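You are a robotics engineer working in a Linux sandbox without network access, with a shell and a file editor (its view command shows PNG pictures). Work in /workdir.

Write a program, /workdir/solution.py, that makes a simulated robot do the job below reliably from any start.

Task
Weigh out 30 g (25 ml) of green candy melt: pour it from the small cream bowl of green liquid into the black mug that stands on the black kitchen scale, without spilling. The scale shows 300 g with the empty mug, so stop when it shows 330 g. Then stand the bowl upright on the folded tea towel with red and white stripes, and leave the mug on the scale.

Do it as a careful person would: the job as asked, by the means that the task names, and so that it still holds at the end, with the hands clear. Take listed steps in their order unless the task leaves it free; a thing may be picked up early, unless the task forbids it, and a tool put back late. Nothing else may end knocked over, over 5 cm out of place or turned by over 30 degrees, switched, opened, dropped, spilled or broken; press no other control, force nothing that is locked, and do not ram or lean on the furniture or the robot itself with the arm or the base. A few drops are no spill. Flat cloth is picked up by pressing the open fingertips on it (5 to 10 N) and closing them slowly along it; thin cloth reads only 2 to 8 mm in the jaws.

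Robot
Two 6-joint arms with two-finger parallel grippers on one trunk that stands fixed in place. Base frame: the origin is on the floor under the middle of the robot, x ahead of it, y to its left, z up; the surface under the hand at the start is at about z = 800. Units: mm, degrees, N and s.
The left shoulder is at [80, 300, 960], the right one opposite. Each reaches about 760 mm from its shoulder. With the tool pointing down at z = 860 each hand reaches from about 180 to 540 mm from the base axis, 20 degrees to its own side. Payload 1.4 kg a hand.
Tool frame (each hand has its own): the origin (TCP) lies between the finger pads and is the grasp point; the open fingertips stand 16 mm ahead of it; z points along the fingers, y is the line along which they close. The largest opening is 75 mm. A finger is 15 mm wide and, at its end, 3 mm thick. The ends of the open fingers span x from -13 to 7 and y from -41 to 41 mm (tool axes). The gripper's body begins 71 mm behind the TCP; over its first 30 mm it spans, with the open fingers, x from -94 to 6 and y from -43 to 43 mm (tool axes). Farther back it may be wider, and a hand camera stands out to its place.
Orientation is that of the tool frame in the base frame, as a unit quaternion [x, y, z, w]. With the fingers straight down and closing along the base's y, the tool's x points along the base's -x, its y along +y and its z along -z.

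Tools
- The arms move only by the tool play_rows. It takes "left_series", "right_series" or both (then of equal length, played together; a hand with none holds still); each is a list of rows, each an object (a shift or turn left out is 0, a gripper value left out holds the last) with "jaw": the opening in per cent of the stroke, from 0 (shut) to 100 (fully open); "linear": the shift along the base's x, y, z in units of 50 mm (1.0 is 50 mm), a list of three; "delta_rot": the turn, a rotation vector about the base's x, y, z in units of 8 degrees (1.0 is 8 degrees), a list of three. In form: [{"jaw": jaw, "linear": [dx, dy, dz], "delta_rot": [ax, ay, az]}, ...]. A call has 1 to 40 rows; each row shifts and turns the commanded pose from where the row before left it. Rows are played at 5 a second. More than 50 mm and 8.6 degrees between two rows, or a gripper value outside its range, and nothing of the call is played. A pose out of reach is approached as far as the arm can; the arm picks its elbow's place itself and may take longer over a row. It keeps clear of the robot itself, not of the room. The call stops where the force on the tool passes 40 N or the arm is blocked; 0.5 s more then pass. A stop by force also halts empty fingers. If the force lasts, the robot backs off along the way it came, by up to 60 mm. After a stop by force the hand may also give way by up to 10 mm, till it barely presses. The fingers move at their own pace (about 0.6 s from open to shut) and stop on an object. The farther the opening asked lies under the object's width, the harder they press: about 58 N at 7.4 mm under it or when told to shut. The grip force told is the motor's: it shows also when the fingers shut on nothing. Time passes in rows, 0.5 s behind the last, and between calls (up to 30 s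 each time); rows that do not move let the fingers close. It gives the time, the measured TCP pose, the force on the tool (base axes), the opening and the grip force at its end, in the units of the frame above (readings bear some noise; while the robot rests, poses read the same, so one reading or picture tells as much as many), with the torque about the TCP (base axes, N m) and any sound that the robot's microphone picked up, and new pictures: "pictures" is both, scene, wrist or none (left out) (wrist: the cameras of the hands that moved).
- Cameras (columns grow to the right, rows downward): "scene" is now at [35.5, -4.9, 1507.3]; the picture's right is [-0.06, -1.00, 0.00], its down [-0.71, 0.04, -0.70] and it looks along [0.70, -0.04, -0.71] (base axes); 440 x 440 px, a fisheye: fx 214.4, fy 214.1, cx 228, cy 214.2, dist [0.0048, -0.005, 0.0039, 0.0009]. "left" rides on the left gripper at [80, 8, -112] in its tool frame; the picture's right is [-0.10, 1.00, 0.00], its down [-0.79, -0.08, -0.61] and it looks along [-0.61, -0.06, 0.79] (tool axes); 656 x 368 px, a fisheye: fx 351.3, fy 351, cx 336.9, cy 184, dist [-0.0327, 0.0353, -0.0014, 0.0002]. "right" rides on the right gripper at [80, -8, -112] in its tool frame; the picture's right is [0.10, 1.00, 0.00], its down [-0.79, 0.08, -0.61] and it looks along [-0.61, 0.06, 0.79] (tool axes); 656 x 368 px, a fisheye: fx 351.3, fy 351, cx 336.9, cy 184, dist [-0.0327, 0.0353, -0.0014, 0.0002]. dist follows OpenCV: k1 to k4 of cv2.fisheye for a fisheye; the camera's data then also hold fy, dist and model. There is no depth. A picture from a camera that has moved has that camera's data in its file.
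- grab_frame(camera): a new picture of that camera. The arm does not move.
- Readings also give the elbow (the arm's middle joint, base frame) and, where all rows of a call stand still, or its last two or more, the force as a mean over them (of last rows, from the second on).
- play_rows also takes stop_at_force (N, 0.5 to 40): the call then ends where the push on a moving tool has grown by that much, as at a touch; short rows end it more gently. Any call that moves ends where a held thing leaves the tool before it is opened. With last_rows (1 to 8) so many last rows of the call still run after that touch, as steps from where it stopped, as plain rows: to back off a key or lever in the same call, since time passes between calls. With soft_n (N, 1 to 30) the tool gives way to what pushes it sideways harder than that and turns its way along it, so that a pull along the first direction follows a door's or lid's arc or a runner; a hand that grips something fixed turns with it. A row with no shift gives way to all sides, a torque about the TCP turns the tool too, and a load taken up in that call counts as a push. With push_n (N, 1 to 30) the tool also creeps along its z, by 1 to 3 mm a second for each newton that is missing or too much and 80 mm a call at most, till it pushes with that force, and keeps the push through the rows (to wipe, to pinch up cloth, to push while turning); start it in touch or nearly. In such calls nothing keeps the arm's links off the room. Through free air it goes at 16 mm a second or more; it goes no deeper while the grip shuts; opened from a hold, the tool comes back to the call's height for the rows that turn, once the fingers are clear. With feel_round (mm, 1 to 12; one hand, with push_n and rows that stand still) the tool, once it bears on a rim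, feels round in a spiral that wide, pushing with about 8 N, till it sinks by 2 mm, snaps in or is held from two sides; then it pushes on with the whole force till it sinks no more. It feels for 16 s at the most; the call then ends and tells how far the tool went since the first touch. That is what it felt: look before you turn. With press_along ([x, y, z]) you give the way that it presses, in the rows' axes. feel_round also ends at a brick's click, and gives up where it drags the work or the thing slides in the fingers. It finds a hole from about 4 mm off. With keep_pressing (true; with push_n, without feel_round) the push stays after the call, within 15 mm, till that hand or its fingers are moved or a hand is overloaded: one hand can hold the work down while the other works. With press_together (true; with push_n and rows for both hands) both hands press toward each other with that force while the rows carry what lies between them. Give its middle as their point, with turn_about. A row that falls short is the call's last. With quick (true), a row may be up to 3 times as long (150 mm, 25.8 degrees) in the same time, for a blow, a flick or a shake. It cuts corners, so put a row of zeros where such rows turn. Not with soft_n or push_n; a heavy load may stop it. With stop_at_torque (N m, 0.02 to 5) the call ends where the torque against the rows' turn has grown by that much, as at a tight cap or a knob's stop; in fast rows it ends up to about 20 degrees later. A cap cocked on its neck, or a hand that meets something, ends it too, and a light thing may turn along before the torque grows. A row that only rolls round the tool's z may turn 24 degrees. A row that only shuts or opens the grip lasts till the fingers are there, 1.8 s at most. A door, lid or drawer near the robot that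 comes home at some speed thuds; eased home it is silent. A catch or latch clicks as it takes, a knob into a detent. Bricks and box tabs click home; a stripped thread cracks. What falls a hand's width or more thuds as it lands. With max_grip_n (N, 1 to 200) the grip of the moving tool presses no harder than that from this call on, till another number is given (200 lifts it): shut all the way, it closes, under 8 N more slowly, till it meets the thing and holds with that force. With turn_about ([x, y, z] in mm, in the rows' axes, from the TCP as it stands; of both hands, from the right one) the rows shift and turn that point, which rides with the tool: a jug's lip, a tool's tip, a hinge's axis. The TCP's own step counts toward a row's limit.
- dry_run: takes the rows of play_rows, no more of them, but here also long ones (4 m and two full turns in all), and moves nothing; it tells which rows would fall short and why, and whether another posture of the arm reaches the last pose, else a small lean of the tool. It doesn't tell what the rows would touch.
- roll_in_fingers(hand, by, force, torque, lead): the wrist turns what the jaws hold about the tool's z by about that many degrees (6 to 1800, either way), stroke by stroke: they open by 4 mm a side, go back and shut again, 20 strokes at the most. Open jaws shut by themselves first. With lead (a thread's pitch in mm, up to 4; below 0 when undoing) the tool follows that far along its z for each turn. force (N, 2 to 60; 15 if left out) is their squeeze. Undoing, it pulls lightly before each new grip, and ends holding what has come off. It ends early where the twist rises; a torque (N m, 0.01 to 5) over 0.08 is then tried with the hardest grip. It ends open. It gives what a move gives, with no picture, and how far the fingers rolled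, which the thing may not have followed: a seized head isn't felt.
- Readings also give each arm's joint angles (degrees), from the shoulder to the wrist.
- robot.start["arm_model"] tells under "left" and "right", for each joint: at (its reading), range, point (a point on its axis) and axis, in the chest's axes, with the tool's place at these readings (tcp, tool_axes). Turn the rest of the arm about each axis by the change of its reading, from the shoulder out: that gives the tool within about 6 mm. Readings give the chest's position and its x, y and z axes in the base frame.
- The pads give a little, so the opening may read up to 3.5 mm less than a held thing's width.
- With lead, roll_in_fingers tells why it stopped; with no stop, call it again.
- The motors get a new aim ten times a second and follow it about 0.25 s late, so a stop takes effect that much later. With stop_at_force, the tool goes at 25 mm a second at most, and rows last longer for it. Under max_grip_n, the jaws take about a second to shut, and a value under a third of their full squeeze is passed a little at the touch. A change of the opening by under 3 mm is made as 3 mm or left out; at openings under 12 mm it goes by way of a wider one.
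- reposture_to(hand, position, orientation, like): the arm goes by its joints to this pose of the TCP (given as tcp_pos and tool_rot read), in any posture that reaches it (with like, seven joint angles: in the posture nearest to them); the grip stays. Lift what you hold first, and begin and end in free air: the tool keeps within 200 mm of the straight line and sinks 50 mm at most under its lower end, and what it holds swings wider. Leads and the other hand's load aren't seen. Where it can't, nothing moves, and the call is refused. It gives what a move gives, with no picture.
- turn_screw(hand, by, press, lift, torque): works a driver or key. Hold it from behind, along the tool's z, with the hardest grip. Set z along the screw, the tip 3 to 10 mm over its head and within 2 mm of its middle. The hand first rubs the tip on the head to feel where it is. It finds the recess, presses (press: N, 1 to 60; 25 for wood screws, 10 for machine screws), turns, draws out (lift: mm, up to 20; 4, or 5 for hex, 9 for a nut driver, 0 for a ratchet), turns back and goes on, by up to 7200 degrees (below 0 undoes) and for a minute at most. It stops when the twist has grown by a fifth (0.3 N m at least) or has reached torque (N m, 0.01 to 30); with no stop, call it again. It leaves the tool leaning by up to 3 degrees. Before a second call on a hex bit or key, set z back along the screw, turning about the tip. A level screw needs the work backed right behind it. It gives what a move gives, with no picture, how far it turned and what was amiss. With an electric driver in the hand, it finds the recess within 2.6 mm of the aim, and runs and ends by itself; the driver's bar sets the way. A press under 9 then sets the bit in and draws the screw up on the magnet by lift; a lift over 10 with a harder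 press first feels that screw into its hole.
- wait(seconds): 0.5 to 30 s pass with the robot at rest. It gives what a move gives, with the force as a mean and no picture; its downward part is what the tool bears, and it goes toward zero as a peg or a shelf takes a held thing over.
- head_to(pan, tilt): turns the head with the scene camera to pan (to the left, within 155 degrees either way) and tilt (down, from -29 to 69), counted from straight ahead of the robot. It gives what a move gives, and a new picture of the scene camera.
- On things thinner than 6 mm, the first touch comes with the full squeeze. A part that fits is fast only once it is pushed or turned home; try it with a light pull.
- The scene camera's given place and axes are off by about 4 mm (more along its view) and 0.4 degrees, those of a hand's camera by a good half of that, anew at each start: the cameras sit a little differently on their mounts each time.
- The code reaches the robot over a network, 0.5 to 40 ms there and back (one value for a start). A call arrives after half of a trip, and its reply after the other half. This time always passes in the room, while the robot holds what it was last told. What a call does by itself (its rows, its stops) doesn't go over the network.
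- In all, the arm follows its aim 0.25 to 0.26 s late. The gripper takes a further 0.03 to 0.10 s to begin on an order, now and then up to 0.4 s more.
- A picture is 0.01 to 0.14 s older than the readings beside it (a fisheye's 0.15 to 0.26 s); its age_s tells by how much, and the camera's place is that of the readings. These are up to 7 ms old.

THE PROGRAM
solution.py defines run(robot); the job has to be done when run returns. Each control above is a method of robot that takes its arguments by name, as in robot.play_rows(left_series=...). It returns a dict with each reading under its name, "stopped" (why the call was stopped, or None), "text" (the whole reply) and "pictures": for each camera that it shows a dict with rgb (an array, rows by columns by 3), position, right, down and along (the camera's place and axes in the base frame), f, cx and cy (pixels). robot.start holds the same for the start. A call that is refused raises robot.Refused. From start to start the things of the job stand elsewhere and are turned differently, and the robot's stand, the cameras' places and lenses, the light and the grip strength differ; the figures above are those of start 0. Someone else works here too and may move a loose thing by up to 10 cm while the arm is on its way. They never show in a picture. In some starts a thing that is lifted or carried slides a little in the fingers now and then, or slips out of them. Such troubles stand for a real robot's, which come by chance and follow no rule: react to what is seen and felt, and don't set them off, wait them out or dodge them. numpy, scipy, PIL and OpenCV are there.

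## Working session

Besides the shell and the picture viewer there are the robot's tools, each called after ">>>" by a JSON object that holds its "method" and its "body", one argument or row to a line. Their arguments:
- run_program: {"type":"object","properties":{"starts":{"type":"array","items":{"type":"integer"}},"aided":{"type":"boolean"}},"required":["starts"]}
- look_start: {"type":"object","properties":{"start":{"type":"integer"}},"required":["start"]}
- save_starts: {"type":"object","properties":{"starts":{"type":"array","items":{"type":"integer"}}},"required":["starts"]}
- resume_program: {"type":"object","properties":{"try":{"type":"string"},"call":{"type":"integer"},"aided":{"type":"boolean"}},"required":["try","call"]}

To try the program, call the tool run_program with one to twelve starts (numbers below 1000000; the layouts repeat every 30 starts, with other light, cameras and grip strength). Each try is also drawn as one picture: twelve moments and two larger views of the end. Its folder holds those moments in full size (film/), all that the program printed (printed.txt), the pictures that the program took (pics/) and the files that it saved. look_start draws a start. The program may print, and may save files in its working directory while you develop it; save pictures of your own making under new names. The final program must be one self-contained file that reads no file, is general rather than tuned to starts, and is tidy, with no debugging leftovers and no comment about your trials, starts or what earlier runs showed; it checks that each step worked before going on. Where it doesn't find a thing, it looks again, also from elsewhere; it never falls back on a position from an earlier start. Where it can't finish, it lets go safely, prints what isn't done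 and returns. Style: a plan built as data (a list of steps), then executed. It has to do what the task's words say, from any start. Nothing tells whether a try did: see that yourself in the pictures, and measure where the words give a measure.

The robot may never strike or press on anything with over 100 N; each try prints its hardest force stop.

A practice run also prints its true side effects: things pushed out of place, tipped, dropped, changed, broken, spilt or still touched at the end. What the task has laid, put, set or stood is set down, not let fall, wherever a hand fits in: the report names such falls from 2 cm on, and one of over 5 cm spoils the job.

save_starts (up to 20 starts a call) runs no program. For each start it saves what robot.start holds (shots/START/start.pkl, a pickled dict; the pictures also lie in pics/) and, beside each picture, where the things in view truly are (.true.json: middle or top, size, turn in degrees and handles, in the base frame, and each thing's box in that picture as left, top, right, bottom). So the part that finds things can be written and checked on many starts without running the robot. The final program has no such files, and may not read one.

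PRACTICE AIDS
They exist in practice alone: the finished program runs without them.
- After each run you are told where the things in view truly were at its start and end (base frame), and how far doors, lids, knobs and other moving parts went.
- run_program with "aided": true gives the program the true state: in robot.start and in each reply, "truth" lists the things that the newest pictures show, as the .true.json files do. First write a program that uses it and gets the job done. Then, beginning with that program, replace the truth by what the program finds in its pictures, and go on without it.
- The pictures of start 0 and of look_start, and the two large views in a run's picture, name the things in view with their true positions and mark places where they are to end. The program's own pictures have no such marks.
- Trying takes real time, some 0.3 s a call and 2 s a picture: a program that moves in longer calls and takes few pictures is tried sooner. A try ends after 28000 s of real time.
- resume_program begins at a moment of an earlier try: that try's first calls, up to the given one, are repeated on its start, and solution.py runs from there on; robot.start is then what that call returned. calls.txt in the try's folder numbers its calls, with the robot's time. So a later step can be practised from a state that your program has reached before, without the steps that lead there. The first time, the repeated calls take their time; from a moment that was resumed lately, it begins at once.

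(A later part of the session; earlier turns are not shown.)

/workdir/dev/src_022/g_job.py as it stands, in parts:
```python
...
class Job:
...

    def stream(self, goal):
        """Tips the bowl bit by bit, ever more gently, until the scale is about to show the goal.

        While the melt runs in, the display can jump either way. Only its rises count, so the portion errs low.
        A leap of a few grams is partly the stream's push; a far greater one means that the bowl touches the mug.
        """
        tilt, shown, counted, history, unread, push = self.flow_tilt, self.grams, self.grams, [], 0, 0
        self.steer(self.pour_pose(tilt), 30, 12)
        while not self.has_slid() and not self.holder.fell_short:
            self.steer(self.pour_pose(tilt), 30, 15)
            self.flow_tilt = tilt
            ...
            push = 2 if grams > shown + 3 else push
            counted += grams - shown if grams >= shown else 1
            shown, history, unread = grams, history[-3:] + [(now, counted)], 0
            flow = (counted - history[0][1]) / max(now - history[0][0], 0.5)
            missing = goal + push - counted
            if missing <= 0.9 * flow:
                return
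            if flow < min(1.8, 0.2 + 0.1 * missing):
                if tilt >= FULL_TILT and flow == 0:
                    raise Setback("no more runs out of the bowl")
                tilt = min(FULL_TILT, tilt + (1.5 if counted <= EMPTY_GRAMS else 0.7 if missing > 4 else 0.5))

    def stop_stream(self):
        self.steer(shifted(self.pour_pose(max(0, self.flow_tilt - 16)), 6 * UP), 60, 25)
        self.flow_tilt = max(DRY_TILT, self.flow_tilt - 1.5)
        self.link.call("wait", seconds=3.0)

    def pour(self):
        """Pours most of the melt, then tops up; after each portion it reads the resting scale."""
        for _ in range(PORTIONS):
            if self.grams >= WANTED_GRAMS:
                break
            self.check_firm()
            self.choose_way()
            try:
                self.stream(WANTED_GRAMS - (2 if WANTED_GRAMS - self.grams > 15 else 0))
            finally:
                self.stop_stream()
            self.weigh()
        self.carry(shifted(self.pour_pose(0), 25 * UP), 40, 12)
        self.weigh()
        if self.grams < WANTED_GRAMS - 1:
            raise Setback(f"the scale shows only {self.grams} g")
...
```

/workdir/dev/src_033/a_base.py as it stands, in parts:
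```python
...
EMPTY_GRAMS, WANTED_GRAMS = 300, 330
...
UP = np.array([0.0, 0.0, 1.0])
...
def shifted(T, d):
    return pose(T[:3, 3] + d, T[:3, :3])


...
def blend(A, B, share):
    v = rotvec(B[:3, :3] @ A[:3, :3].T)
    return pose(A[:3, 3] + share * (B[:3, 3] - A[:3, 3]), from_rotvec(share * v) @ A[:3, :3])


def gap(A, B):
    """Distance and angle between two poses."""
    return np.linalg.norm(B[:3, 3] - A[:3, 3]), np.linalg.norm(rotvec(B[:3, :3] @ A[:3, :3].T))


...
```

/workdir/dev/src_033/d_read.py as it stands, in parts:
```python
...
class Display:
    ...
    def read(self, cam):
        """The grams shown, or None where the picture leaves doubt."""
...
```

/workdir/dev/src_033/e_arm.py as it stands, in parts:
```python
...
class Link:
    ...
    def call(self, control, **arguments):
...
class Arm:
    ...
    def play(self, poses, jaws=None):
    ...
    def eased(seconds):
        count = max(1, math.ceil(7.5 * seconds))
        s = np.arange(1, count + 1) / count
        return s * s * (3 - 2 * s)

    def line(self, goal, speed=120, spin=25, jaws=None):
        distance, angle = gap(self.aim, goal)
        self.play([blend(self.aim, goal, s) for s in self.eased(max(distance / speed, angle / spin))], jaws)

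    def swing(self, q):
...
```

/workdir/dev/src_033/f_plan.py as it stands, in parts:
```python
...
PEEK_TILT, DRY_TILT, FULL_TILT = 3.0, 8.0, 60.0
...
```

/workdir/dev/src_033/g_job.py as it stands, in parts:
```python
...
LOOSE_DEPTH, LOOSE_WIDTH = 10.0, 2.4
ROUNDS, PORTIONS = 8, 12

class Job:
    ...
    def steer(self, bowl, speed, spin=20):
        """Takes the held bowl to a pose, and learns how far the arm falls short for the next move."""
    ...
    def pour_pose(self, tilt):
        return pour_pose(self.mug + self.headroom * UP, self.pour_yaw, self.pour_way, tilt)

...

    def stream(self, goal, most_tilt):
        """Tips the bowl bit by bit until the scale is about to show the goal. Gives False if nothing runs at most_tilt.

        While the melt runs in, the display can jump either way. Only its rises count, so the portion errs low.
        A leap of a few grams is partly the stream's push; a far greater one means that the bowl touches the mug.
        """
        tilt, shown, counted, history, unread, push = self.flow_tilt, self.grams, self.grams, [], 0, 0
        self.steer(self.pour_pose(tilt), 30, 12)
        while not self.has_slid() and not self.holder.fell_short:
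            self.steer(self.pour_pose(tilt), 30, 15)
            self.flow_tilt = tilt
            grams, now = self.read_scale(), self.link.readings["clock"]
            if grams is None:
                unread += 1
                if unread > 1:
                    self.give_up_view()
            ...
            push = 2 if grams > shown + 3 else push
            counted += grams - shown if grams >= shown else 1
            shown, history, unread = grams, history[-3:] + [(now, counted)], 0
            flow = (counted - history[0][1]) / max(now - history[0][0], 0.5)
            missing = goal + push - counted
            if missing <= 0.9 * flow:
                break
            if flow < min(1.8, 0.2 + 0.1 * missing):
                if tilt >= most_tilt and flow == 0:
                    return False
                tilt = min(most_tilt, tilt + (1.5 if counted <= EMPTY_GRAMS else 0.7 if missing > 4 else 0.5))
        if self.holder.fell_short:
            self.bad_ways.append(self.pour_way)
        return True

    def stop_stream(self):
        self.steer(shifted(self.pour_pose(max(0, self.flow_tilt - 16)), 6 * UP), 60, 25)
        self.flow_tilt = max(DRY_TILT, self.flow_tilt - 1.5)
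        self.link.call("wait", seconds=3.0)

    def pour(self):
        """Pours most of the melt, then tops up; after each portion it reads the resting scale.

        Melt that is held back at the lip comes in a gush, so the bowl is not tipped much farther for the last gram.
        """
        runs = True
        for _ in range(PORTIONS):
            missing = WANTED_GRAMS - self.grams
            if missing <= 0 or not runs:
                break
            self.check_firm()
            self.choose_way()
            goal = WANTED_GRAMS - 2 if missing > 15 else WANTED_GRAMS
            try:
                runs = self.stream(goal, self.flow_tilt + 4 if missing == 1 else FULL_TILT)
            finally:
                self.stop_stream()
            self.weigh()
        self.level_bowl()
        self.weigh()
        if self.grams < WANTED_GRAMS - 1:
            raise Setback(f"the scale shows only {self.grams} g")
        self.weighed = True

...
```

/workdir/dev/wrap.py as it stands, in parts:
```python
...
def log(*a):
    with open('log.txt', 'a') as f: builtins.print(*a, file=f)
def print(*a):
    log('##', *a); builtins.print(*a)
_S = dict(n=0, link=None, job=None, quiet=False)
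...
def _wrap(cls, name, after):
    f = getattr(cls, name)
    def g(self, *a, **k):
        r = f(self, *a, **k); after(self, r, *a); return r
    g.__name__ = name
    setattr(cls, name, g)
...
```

```bash
cd /workdir; python3 - <<'E'
def sub(f,a,b):
    s=open(f).read(); assert s.count(a)==1,(f,a); open(f,'w').write(s.replace(a,b))
sub('src/e_arm.py','''    def line(self, goal, speed=120, spin=25, jaws=None):
        distance, angle = gap(self.aim, goal)
        self.play([blend(self.aim, goal, s) for s in self.eased(max(distance / speed, angle / spin))], jaws)
''','''    def between(self, start, goal, speed, spin):
        distance, angle = gap(start, goal)
        return [blend(start, goal, s) for s in self.eased(max(distance / speed, angle / spin))]

    def line(self, goal, speed=120, spin=25, jaws=None):
        self.play(self.between(self.aim, goal, speed, spin), jaws)

    def there_and_back(self, goal):
        self.play(self.between(self.aim, goal, 30, 12) + self.between(goal, self.aim, 60, 25))
''')
g='src/g_job.py'
sub(g,'ROUNDS, PORTIONS = 8, 12','DAB_GRAMS = 4\nROUNDS, PORTIONS = 8, 40')
sub(g,'''    def stream(self, goal, most_tilt):
        """Tips the bowl bit by bit until the scale is about to show the goal. Gives False if nothing runs at most_tilt.
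''','''    def stream(self, goal):
        """Tips the bowl bit by bit until the scale is about to show the goal. Gives False if nothing runs any more.
''')
sub(g,'''                if tilt >= most_tilt and flow == 0:
                    return False
                tilt = min(most_tilt, tilt + (1.5 if counted <= EMPTY_GRAMS else 0.7 if missing > 4 else 0.5))
        if self.holder.fell_short:
            self.bad_ways.append(self.pour_way)
        return True

    def stop_stream(self):
        self.steer(shifted(self.pour_pose(max(0, self.flow_tilt - 16)), 6 * UP), 60, 25)
        self.flow_tilt = max(DRY_TILT, self.flow_tilt - 1.5)
        self.link.call("wait", seconds=3.0)

    def pour(self):
        """Pours most of the melt, then tops up; after each portion it reads the resting scale.

        Melt that is held back at the lip comes in a gush, so the bowl is not tipped much farther for the last gram.
        """
''','''                if tilt >= FULL_TILT and flow == 0:
                    return False
                tilt = min(FULL_TILT, tilt + (1.5 if counted <= EMPTY_GRAMS else 0.7 if missing > 4 else 0.5))
        self.flow_tilt = max(DRY_TILT, self.flow_tilt - 1.5)
        return True

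    def dab(self):
        """Tips the bowl a little farther than before and back at once. Gives False if it can be tipped no farther.

        Melt that is held back at the lip comes in a gush, which this cuts short sooner than a look at the scale could.
        """
        self.flow_tilt += 1.0
        self.holder.there_and_back(shifted(self.pour_pose(self.flow_tilt) @ self.grip, self.sag))
        return self.flow_tilt < FULL_TILT

    def stop_flow(self):
        if self.holder.fell_short:
            self.bad_ways.append(self.pour_way)
        self.steer(shifted(self.pour_pose(max(0, self.flow_tilt - 14.5)), 6 * UP), 60, 25)
        self.link.call("wait", seconds=3.0)

    def pour(self):
        """Pours most of the melt in a stream and the last grams in dabs; after each it reads the resting scale."""
''')
sub(g,'''                runs = self.stream(goal, self.flow_tilt + 4 if missing == 1 else FULL_TILT)
            finally:
                self.stop_stream()
''','''                runs = self.stream(goal) if missing > DAB_GRAMS else self.dab()
            finally:
                self.stop_flow()
''')
E
cat >> dev/wrap.py <<'E'
_wrap(Job, 'dab', lambda j, r: log(_S['n'], 't%.1f DAB tilt %.1f from' % (j.link.readings['clock'], j.flow_tilt), j.grams))
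E
cat > dev/t60.py <<'E'
import sys,re
for d in sys.argv[1:]:
    out=[];last=None;cur=None
    for l in open(d+'/log.txt').read().splitlines():
        if l.startswith('stream to'): cur=[]
        elif '->' in l and 'carry' in l and cur is not None: cur.append(re.search(r'tilt ([\d.]+)',l).group(1))
        elif 'DAB' in l: out.append('| d'+l.split()[4]); last=None
        elif 'HELD' in l: out.append('<H>')
        elif l.startswith('##') or 'SHORT' in l or 'STOPPED' in l: out.append('['+l[:60]+']')
        elif '->' in l:
            if cur: out.append('| s%s..%s'%(cur[0],cur[-1])); last=None
            cur=None; v=l.split()[-1]
            if v!=last: out.append(v)
            last=v
    print(d[5:],' '.join(out))
E
dev/build.sh dev/wrap.py
```

```text
1545 solution.py
```

>>> {"method": "run_program", "body": {
  "starts": [4057,4060,4066,4051]
}}

```text
start 4057: the program ran to its end; ended at 223 s after 191 calls; force stops 0; side effects: none; picture: runs/035_start4057/film.png
truly, at the start (base frame, mm): small bowl middle [765.0, 131.0, 820.0], turned -80.0 degrees; mug middle [453.0, -68.0, 865.0], turned -90.0 degrees; folded tea towel middle [429.0, 288.0, 808.0], turned 16.0 degrees; round piping nozzle middle [572.0, -294.0, 814.0], turned -4.0 degrees; round-tip piping bag middle [569.0, -388.0, 820.0]; right eye of the bomb middle [474.0, 493.0, 866.0], turned -136.0 degrees; food brush middle [365.0, 500.0, 803.0], turned -90.0 degrees; kitchen scale tare button middle [349.0, -105.0, 819.0], slid to -0.0 (shut 0.0, open 2.0); chocolate bomb with eyes middle [476.0, 503.0, 833.0], turned -110.0 degrees; left eye of the bomb middle [472.0, 511.0, 866.0], turned -99.0 degrees; paper case of the bomb with eyes middle [475.0, 500.0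, 814.0], turned -90.0 degrees; grass piping nozzle middle [651.0, -294.0, 814.0], turned -177.0 degrees; kitchen scale middle [435.0, -50.0, 809.0], turned -90.0 degrees; grass-tip piping bag middle [652.0, -388.0, 821.0]; skeleton hand ornament middle [698.0, 318.0, 821.0], turned -90.0 degrees; eye dish middle [755.0, -310.0, 807.0], turned -90.0 degrees
truly, at the end (base frame, mm): small bowl middle [434.0, 293.0, 836.0], turned -102.0 degrees; mug middle [453.0, -68.0, 865.0], turned -90.0 degrees; folded tea towel middle [429.0, 288.0, 808.0], turned 16.0 degrees; food brush middle [365.0, 500.0, 803.0], turned -90.0 degrees; chocolate bomb with eyes middle [476.0, 503.0, 833.0], turned -110.0 degrees; paper case of the bomb with eyes middle [475.0, 500.0, 814.0], turned -90.0 degrees; round-tip piping bag middle [569.0, -388.0, 820.0]; round piping nozzle middle [572.0, -294.0, 814.0], turned -4.0 degrees; kitchen scale tare button middle [349.0, -105.0, 819.0], slid to -0.0 (shut 0.0, open 2.0); grass-tip piping bag middle [652.0, -388.0, 821.0]; grass piping nozzle middle [651.0, -294.0, 814.0], turned -177.0 degrees; kitchen scale middle [435.0, -50.0, 809.0], turned -90.0 degrees; teaspoon middle [630.0, -570.0, 807.0], turned 0.0 degrees; skeleton hand ornament middle [698.0, 318.0, 821.0], turned -90.0 degrees
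truly, parts that move: kitchen scale tare button slides from 0 (shut) to 2 (open) mm: -0 at the start, -0 to -0 on the way, -0 at the end; remote off button slides from 0 (shut) to 2 (open) mm: -0 at the start, -0 to -0 on the way, -0 at the end; remote on button slides from 0 (shut) to 2 (open) mm: -0 at the start, -0 to -0 on the way, -0 at the end
Done: the scale shows 330 g and the bowl stands on the towel.

start 4060: the program ran to its end; ended at 244 s after 206 calls; force stops 0; side effects: none; picture: runs/035_start4060/film.png
truly, at the start (base frame, mm): small bowl middle [674.0, -85.0, 820.0], turned -93.0 degrees; mug middle [353.0, -268.0, 865.0], turned -90.0 degrees; folded tea towel middle [280.0, 33.0, 808.0], turned 66.0 degrees; right eye of the bomb middle [374.0, 293.0, 866.0], turned -136.0 degrees; left eye of the bomb middle [372.0, 311.0, 866.0], turned -99.0 degrees; chocolate bomb with eyes middle [376.0, 303.0, 833.0], turned -110.0 degrees; paper case of the bomb with eyes middle [375.0, 300.0, 814.0], turned -90.0 degrees; short flameless candle middle [648.0, -288.0, 875.0], turned -50.0 degrees; food brush middle [265.0, 300.0, 803.0], turned -90.0 degrees; kitchen scale middle [335.0, -250.0, 809.0], turned -90.0 degrees; round piping nozzle middle [472.0, -494.0, 814.0], turned -4.0 degrees; remote off button middle [516.0, 470.0, 815.0], slid to -0.0 (shut 0.0, open 2.0); grass piping nozzle middle [551.0, -494.0, 814.0], turned -177.0 degrees; candle remote middle [530.0, 470.0, 807.0], turned -90.0 degrees; remote on button middle [551.0, 470.0, 815.0], slid to -0.0 (shut 0.0, open 2.0); candy eye middle [631.0, -498.0, 806.0], turned 40.0 degrees
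truly, at the end (base frame, mm): small bowl middle [286.0, 35.0, 836.0], turned -40.0 degrees; mug middle [353.0, -268.0, 865.0], turned -90.0 degrees; folded tea towel middle [280.0, 33.0, 808.0], turned 66.0 degrees; kitchen scale tare button middle [249.0, -305.0, 819.0], slid to -0.0 (shut 0.0, open 2.0); chocolate bomb with eyes middle [376.0, 303.0, 833.0], turned -110.0 degrees; paper case of the bomb with eyes middle [375.0, 300.0, 814.0], turned -90.0 degrees; food brush middle [265.0, 300.0, 803.0], turned -90.0 degrees; kitchen scale middle [335.0, -250.0, 809.0], turned -90.0 degrees; round piping nozzle middle [472.0, -494.0, 814.0], turned -4.0 degrees; candle remote middle [530.0, 470.0, 807.0], turned -90.0 degrees; round-tip piping bag middle [469.0, -588.0, 820.0]; grass piping nozzle middle [551.0, -494.0, 814.0], turned -177.0 degrees; sponge middle [495.0, 620.0, 816.0]; grass-tip piping bag middle [552.0, -588.0, 821.0]; soiled paper case middle [610.0, 525.0, 814.0], turned -50.0 degrees; short flameless candle middle [648.0, -288.0, 875.0], turned -50.0 degrees
truly, parts that move: remote off button slides from 0 (shut) to 2 (open) mm: -0 at the start, -0 to -0 on the way, -0 at the end; remote on button slides from 0 (shut) to 2 (open) mm: -0 at the start, -0 to -0 on the way, -0 at the end; kitchen scale tare button slides from 0 (shut) to 2 (open) mm: -0 at the start, -0 to -0 on the way, -0 at the end; dial turns from 0 (shut) to 355 (open) degrees: 0 at the start, 0 to 0 on the way, 0 at the end
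Done: the scale shows 330 g and the bowl stands on the towel.

start 4066: the program ran to its end; ended at 239 s after 205 calls; force stops 0; side effects: none; picture: runs/035_start4066/film.png
truly, at the start (base frame, mm): small bowl middle [711.0, 107.0, 820.0], turned 26.0 degrees; mug middle [453.0, -118.0, 865.0], turned -90.0 degrees; folded tea towel middle [381.0, 103.0, 808.0], turned -106.0 degrees; kitchen scale tare button middle [349.0, -155.0, 819.0], slid to -0.0 (shut 0.0, open 2.0); right eye of the bomb middle [474.0, 443.0, 866.0], turned -136.0 degrees; food brush middle [365.0, 450.0, 803.0], turned -90.0 degrees; left eye of the bomb middle [472.0, 461.0, 866.0], turned -99.0 degrees; chocolate bomb with eyes middle [476.0, 453.0, 833.0], turned -110.0 degrees; paper case of the bomb with eyes middle [475.0, 450.0, 814.0], turned -90.0 degrees; round piping nozzle middle [572.0, -344.0, 814.0], turned -4.0 degrees; kitchen scale middle [435.0, -100.0, 809.0], turned -90.0 degrees; round-tip piping bag middle [569.0, -438.0, 820.0]; grass piping nozzle middle [651.0, -344.0, 814.0], turned -177.0 degrees; grass-tip piping bag middle [652.0, -438.0, 821.0]; skeleton hand ornament middle [698.0, 268.0, 821.0], turned -90.0 degrees; eye dish middle [755.0, -360.0, 807.0], turned -90.0 degrees
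truly, at the end (base frame, mm): small bowl middle [374.0, 93.0, 836.0], turned 9.0 degrees; mug middle [453.0, -118.0, 865.0], turned -90.0 degrees; folded tea towel middle [381.0, 103.0, 808.0], turned -106.0 degrees; food brush middle [365.0, 450.0, 803.0], turned -90.0 degrees; chocolate bomb with eyes middle [476.0, 453.0, 833.0], turned -110.0 degrees; paper case of the bomb with eyes middle [475.0, 450.0, 814.0], turned -90.0 degrees; kitchen scale tare button middle [349.0, -155.0, 819.0], slid to -0.0 (shut 0.0, open 2.0); round-tip piping bag middle [569.0, -438.0, 820.0]; round piping nozzle middle [572.0, -344.0, 814.0], turned -4.0 degrees; kitchen scale middle [435.0, -100.0, 809.0], turned -90.0 degrees; grass-tip piping bag middle [652.0, -438.0, 821.0]; grass piping nozzle middle [651.0, -344.0, 814.0], turned -177.0 degrees; candle remote middle [630.0, 620.0, 807.0], turned -90.0 degrees
truly, parts that move: kitchen scale tare button slides from 0 (shut) to 2 (open) mm: -0 at the start, -0 to -0 on the way, -0 at the end; remote off button slides from 0 (shut) to 2 (open) mm: -0 at the start, -0 to -0 on the way, -0 at the end
Done: the scale shows 330 g and the bowl stands on the towel.

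start 4051: the program ran to its end; ended at 229 s after 208 calls; force stops 0; side effects: none; picture: runs/035_start4051/film.png
truly, at the start (base frame, mm): small bowl middle [710.0, 47.0, 820.0], turned 106.0 degrees; mug middle [403.0, -168.0, 865.0], turned -90.0 degrees; folded tea towel middle [381.0, 138.0, 808.0], turned -150.0 degrees; right eye of the bomb middle [424.0, 393.0, 866.0], turned -136.0 degrees; left eye of the bomb middle [422.0, 411.0, 866.0], turned -99.0 degrees; chocolate bomb with eyes middle [426.0, 403.0, 833.0], turned -110.0 degrees; paper case of the bomb with eyes middle [425.0, 400.0, 814.0], turned -90.0 degrees; food brush middle [315.0, 400.0, 803.0], turned -90.0 degrees; kitchen scale tare button middle [299.0, -205.0, 819.0], slid to -0.0 (shut 0.0, open 2.0); kitchen scale middle [385.0, -150.0, 809.0], turned -90.0 degrees; round-tip piping bag middle [519.0, -488.0, 820.0]; grass piping nozzle middle [601.0, -394.0, 814.0], turned -177.0 degrees; skeleton hand ornament middle [648.0, 218.0, 821.0], turned -90.0 degrees; grass-tip piping bag middle [602.0, -488.0, 821.0]; short flameless candle middle [698.0, -188.0, 875.0], turned -50.0 degrees; remote off button middle [566.0, 570.0, 815.0], slid to -0.0 (shut 0.0, open 2.0)
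truly, at the end (base frame, mm): small bowl middle [377.0, 133.0, 836.0], turned 75.0 degrees; mug middle [403.0, -168.0, 865.0], turned -90.0 degrees; folded tea towel middle [381.0, 138.0, 808.0], turned -150.0 degrees; food brush middle [315.0, 400.0, 803.0], turned -90.0 degrees; chocolate bomb with eyes middle [426.0, 403.0, 833.0], turned -110.0 degrees; paper case of the bomb with eyes middle [425.0, 400.0, 814.0], turned -90.0 degrees; kitchen scale tare button middle [299.0, -205.0, 819.0], slid to -0.0 (shut 0.0, open 2.0); round piping nozzle middle [522.0, -394.0, 814.0], turned -4.0 degrees; round-tip piping bag middle [519.0, -488.0, 820.0]; kitchen scale middle [385.0, -150.0, 809.0], turned -90.0 degrees; grass piping nozzle middle [601.0, -394.0, 814.0], turned -177.0 degrees; grass-tip piping bag middle [602.0, -488.0, 821.0]; candle remote middle [580.0, 570.0, 807.0], turned -90.0 degrees; skeleton hand ornament middle [648.0, 218.0, 821.0], turned -90.0 degrees; teaspoon middle [580.0, -670.0, 807.0], turned 0.0 degrees
truly, parts that move: kitchen scale tare button slides from 0 (shut) to 2 (open) mm: -0 at the start, -0 to -0 on the way, -0 at the end; remote off button slides from 0 (shut) to 2 (open) mm: -0 at the start, -0 to -0 on the way, -0 at the end; remote on button slides from 0 (shut) to 2 (open) mm: -0 at the start, -0 to -0 on the way, -0 at the end
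Done: the scale shows 331 g and the bowl stands on the towel.
```

```bash
cd /workdir; python3 dev/t60.py runs/035_*
```

```text
035_start4051 <H> <H> <H> 300 | s8.0..29.5 319 | s28.0..33.5 328 | d33.0 328 | d34.0 328 | d35.0 329 | d36.0 331 <H> <H> <H> [## Done: the scale shows 331 g and the bowl stands on the to]
035_start4057 <H> <H> <H> 300 | s8.0..29.5 323 | s28.0..32.2 326 | d31.7 326 | d32.7 326 | d33.7 328 | d34.7 330 <H> [## Done: the scale shows 330 g and the bowl stands on the to]
035_start4060 <H> <H> <H> 300 | s8.0..25.7 322 | s24.2..28.9 327 | d28.4 327 | d29.4 327 | d30.4 328 | d31.4 329 | d32.4 330 <H> <H> [## Done: the scale shows 330 g and the bowl stands on the to]
035_start4066 <H> <H> <H> <H> <H> 300 | s8.0..31.6 324 | s30.1..33.6 327 | d33.1 327 | d34.1 327 | d35.1 328 | d36.1 329 | d37.1 330 <H> [## Done: the scale shows 330 g and the bowl stands on the to]
```

```bash
cd /workdir; python3 - <<'E'
def sub(f,a,b):
    s=open(f).read(); assert s.count(a)==1,(f,a); open(f,'w').write(s.replace(a,b))
g='src/g_job.py'
sub(g,'''        tilt, shown, counted, history, unread, push = self.flow_tilt, self.grams, self.grams, [], 0, 0
''','''        tilt = max(DRY_TILT, self.flow_tilt - 1.5)
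        shown, counted, history, unread, push = self.grams, self.grams, [], 0, 0
''')
sub(g,'''        self.flow_tilt = max(DRY_TILT, self.flow_tilt - 1.5)
        return True
''','''        return True
''')
sub(g,'''    def dab(self):
        """Tips the bowl a little farther than before and back at once. Gives False if it can be tipped no farther.
''','''    def dab(self, step):
        """Tips the bowl a step farther than before and back at once. Gives False if it can be tipped no farther.
''')
sub(g,'self.flow_tilt += 1.0','self.flow_tilt += step')
sub(g,'self.flow_tilt - 14.5','self.flow_tilt - 16')
sub(g,'''        runs = True
        for _ in range(PORTIONS):
            missing = WANTED_GRAMS - self.grams
''','''        runs, before = True, self.grams
        for _ in range(PORTIONS):
            missing, gained, before = WANTED_GRAMS - self.grams, self.grams - before, self.grams
''')
sub(g,'else self.dab()','else self.dab(0.4 if gained > 0 else 0.9)')
s=open('dev/wrap.py').read().replace("_wrap(Job, 'dab', lambda j, r:","_wrap(Job, 'dab', lambda j, r, *x:"); open('dev/wrap.py','w').write(s)
E
sed -n '/    def stream/,/-- setting it down/p' src/g_job.py; dev/build.sh dev/wrap.py
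```

```text
    def stream(self, goal):
        """Tips the bowl bit by bit until the scale is about to show the goal. Gives False if nothing runs any more.

        While the melt runs in, the display can jump either way. Only its rises count, so the portion errs low.
        A leap of a few grams is partly the stream's push; a far greater one means that the bowl touches the mug.
        """
        tilt = max(DRY_TILT, self.flow_tilt - 1.5)
        shown, counted, history, unread, push = self.grams, self.grams, [], 0, 0
        self.steer(self.pour_pose(tilt), 30, 12)
        while not self.has_slid() and not self.holder.fell_short:
            self.steer(self.pour_pose(tilt), 30, 15)
            self.flow_tilt = tilt
            grams, now = self.read_scale(), self.link.readings["clock"]
            if grams is None:
                unread += 1
                if unread > 1:
                    self.give_up_view()
                    break
                continue
            if grams > shown + 20:
                self.headroom += 8
                break
            push = 2 if grams > shown + 3 else push
            counted += grams - shown if grams >= shown else 1
            shown, history, unread = grams, history[-3:] + [(now, counted)], 0
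            flow = (counted - history[0][1]) / max(now - history[0][0], 0.5)
            missing = goal + push - counted
            if missing <= 0.9 * flow:
                break
            if flow < min(1.8, 0.2 + 0.1 * missing):
                if tilt >= FULL_TILT and flow == 0:
                    return False
                tilt = min(FULL_TILT, tilt + (1.5 if counted <= EMPTY_GRAMS else 0.7 if missing > 4 else 0.5))
        return True

    def dab(self, step):
        """Tips the bowl a step farther than before and back at once. Gives False if it can be tipped no farther.

        Melt that is held back at the lip comes in a gush, which this cuts short sooner than a look at the scale could.
        """
        self.flow_tilt += step
        self.holder.there_and_back(shifted(self.pour_pose(self.flow_tilt) @ self.grip, self.sag))
        return self.flow_tilt < FULL_TILT

    def stop_flow(self):
        if self.holder.fell_short:
            self.bad_ways.append(self.pour_way)
        self.steer(shifted(self.pour_pose(max(0, self.flow_tilt - 16)), 6 * UP), 60, 25)
        self.link.call("wait", seconds=3.0)

    def pour(self):
        """Pours most of the melt in a stream and the last grams in dabs; after each it reads the resting scale."""
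        runs, before = True, self.grams
        for _ in range(PORTIONS):
            missing, gained, before = WANTED_GRAMS - self.grams, self.grams - before, self.grams
            if missing <= 0 or not runs:
                break
            self.check_firm()
            self.choose_way()
            goal = WANTED_GRAMS - 2 if missing > 15 else WANTED_GRAMS
            try:
                runs = self.stream(goal) if missing > DAB_GRAMS else self.dab(0.4 if gained > 0 else 0.9)
            finally:
                self.stop_flow()
            self.weigh()
        self.level_bowl()
        self.weigh()
        if self.grams < WANTED_GRAMS - 1:
            raise Setback(f"the scale shows only {self.grams} g")
        self.weighed = True

    # -- setting it down
1545 solution.py
```

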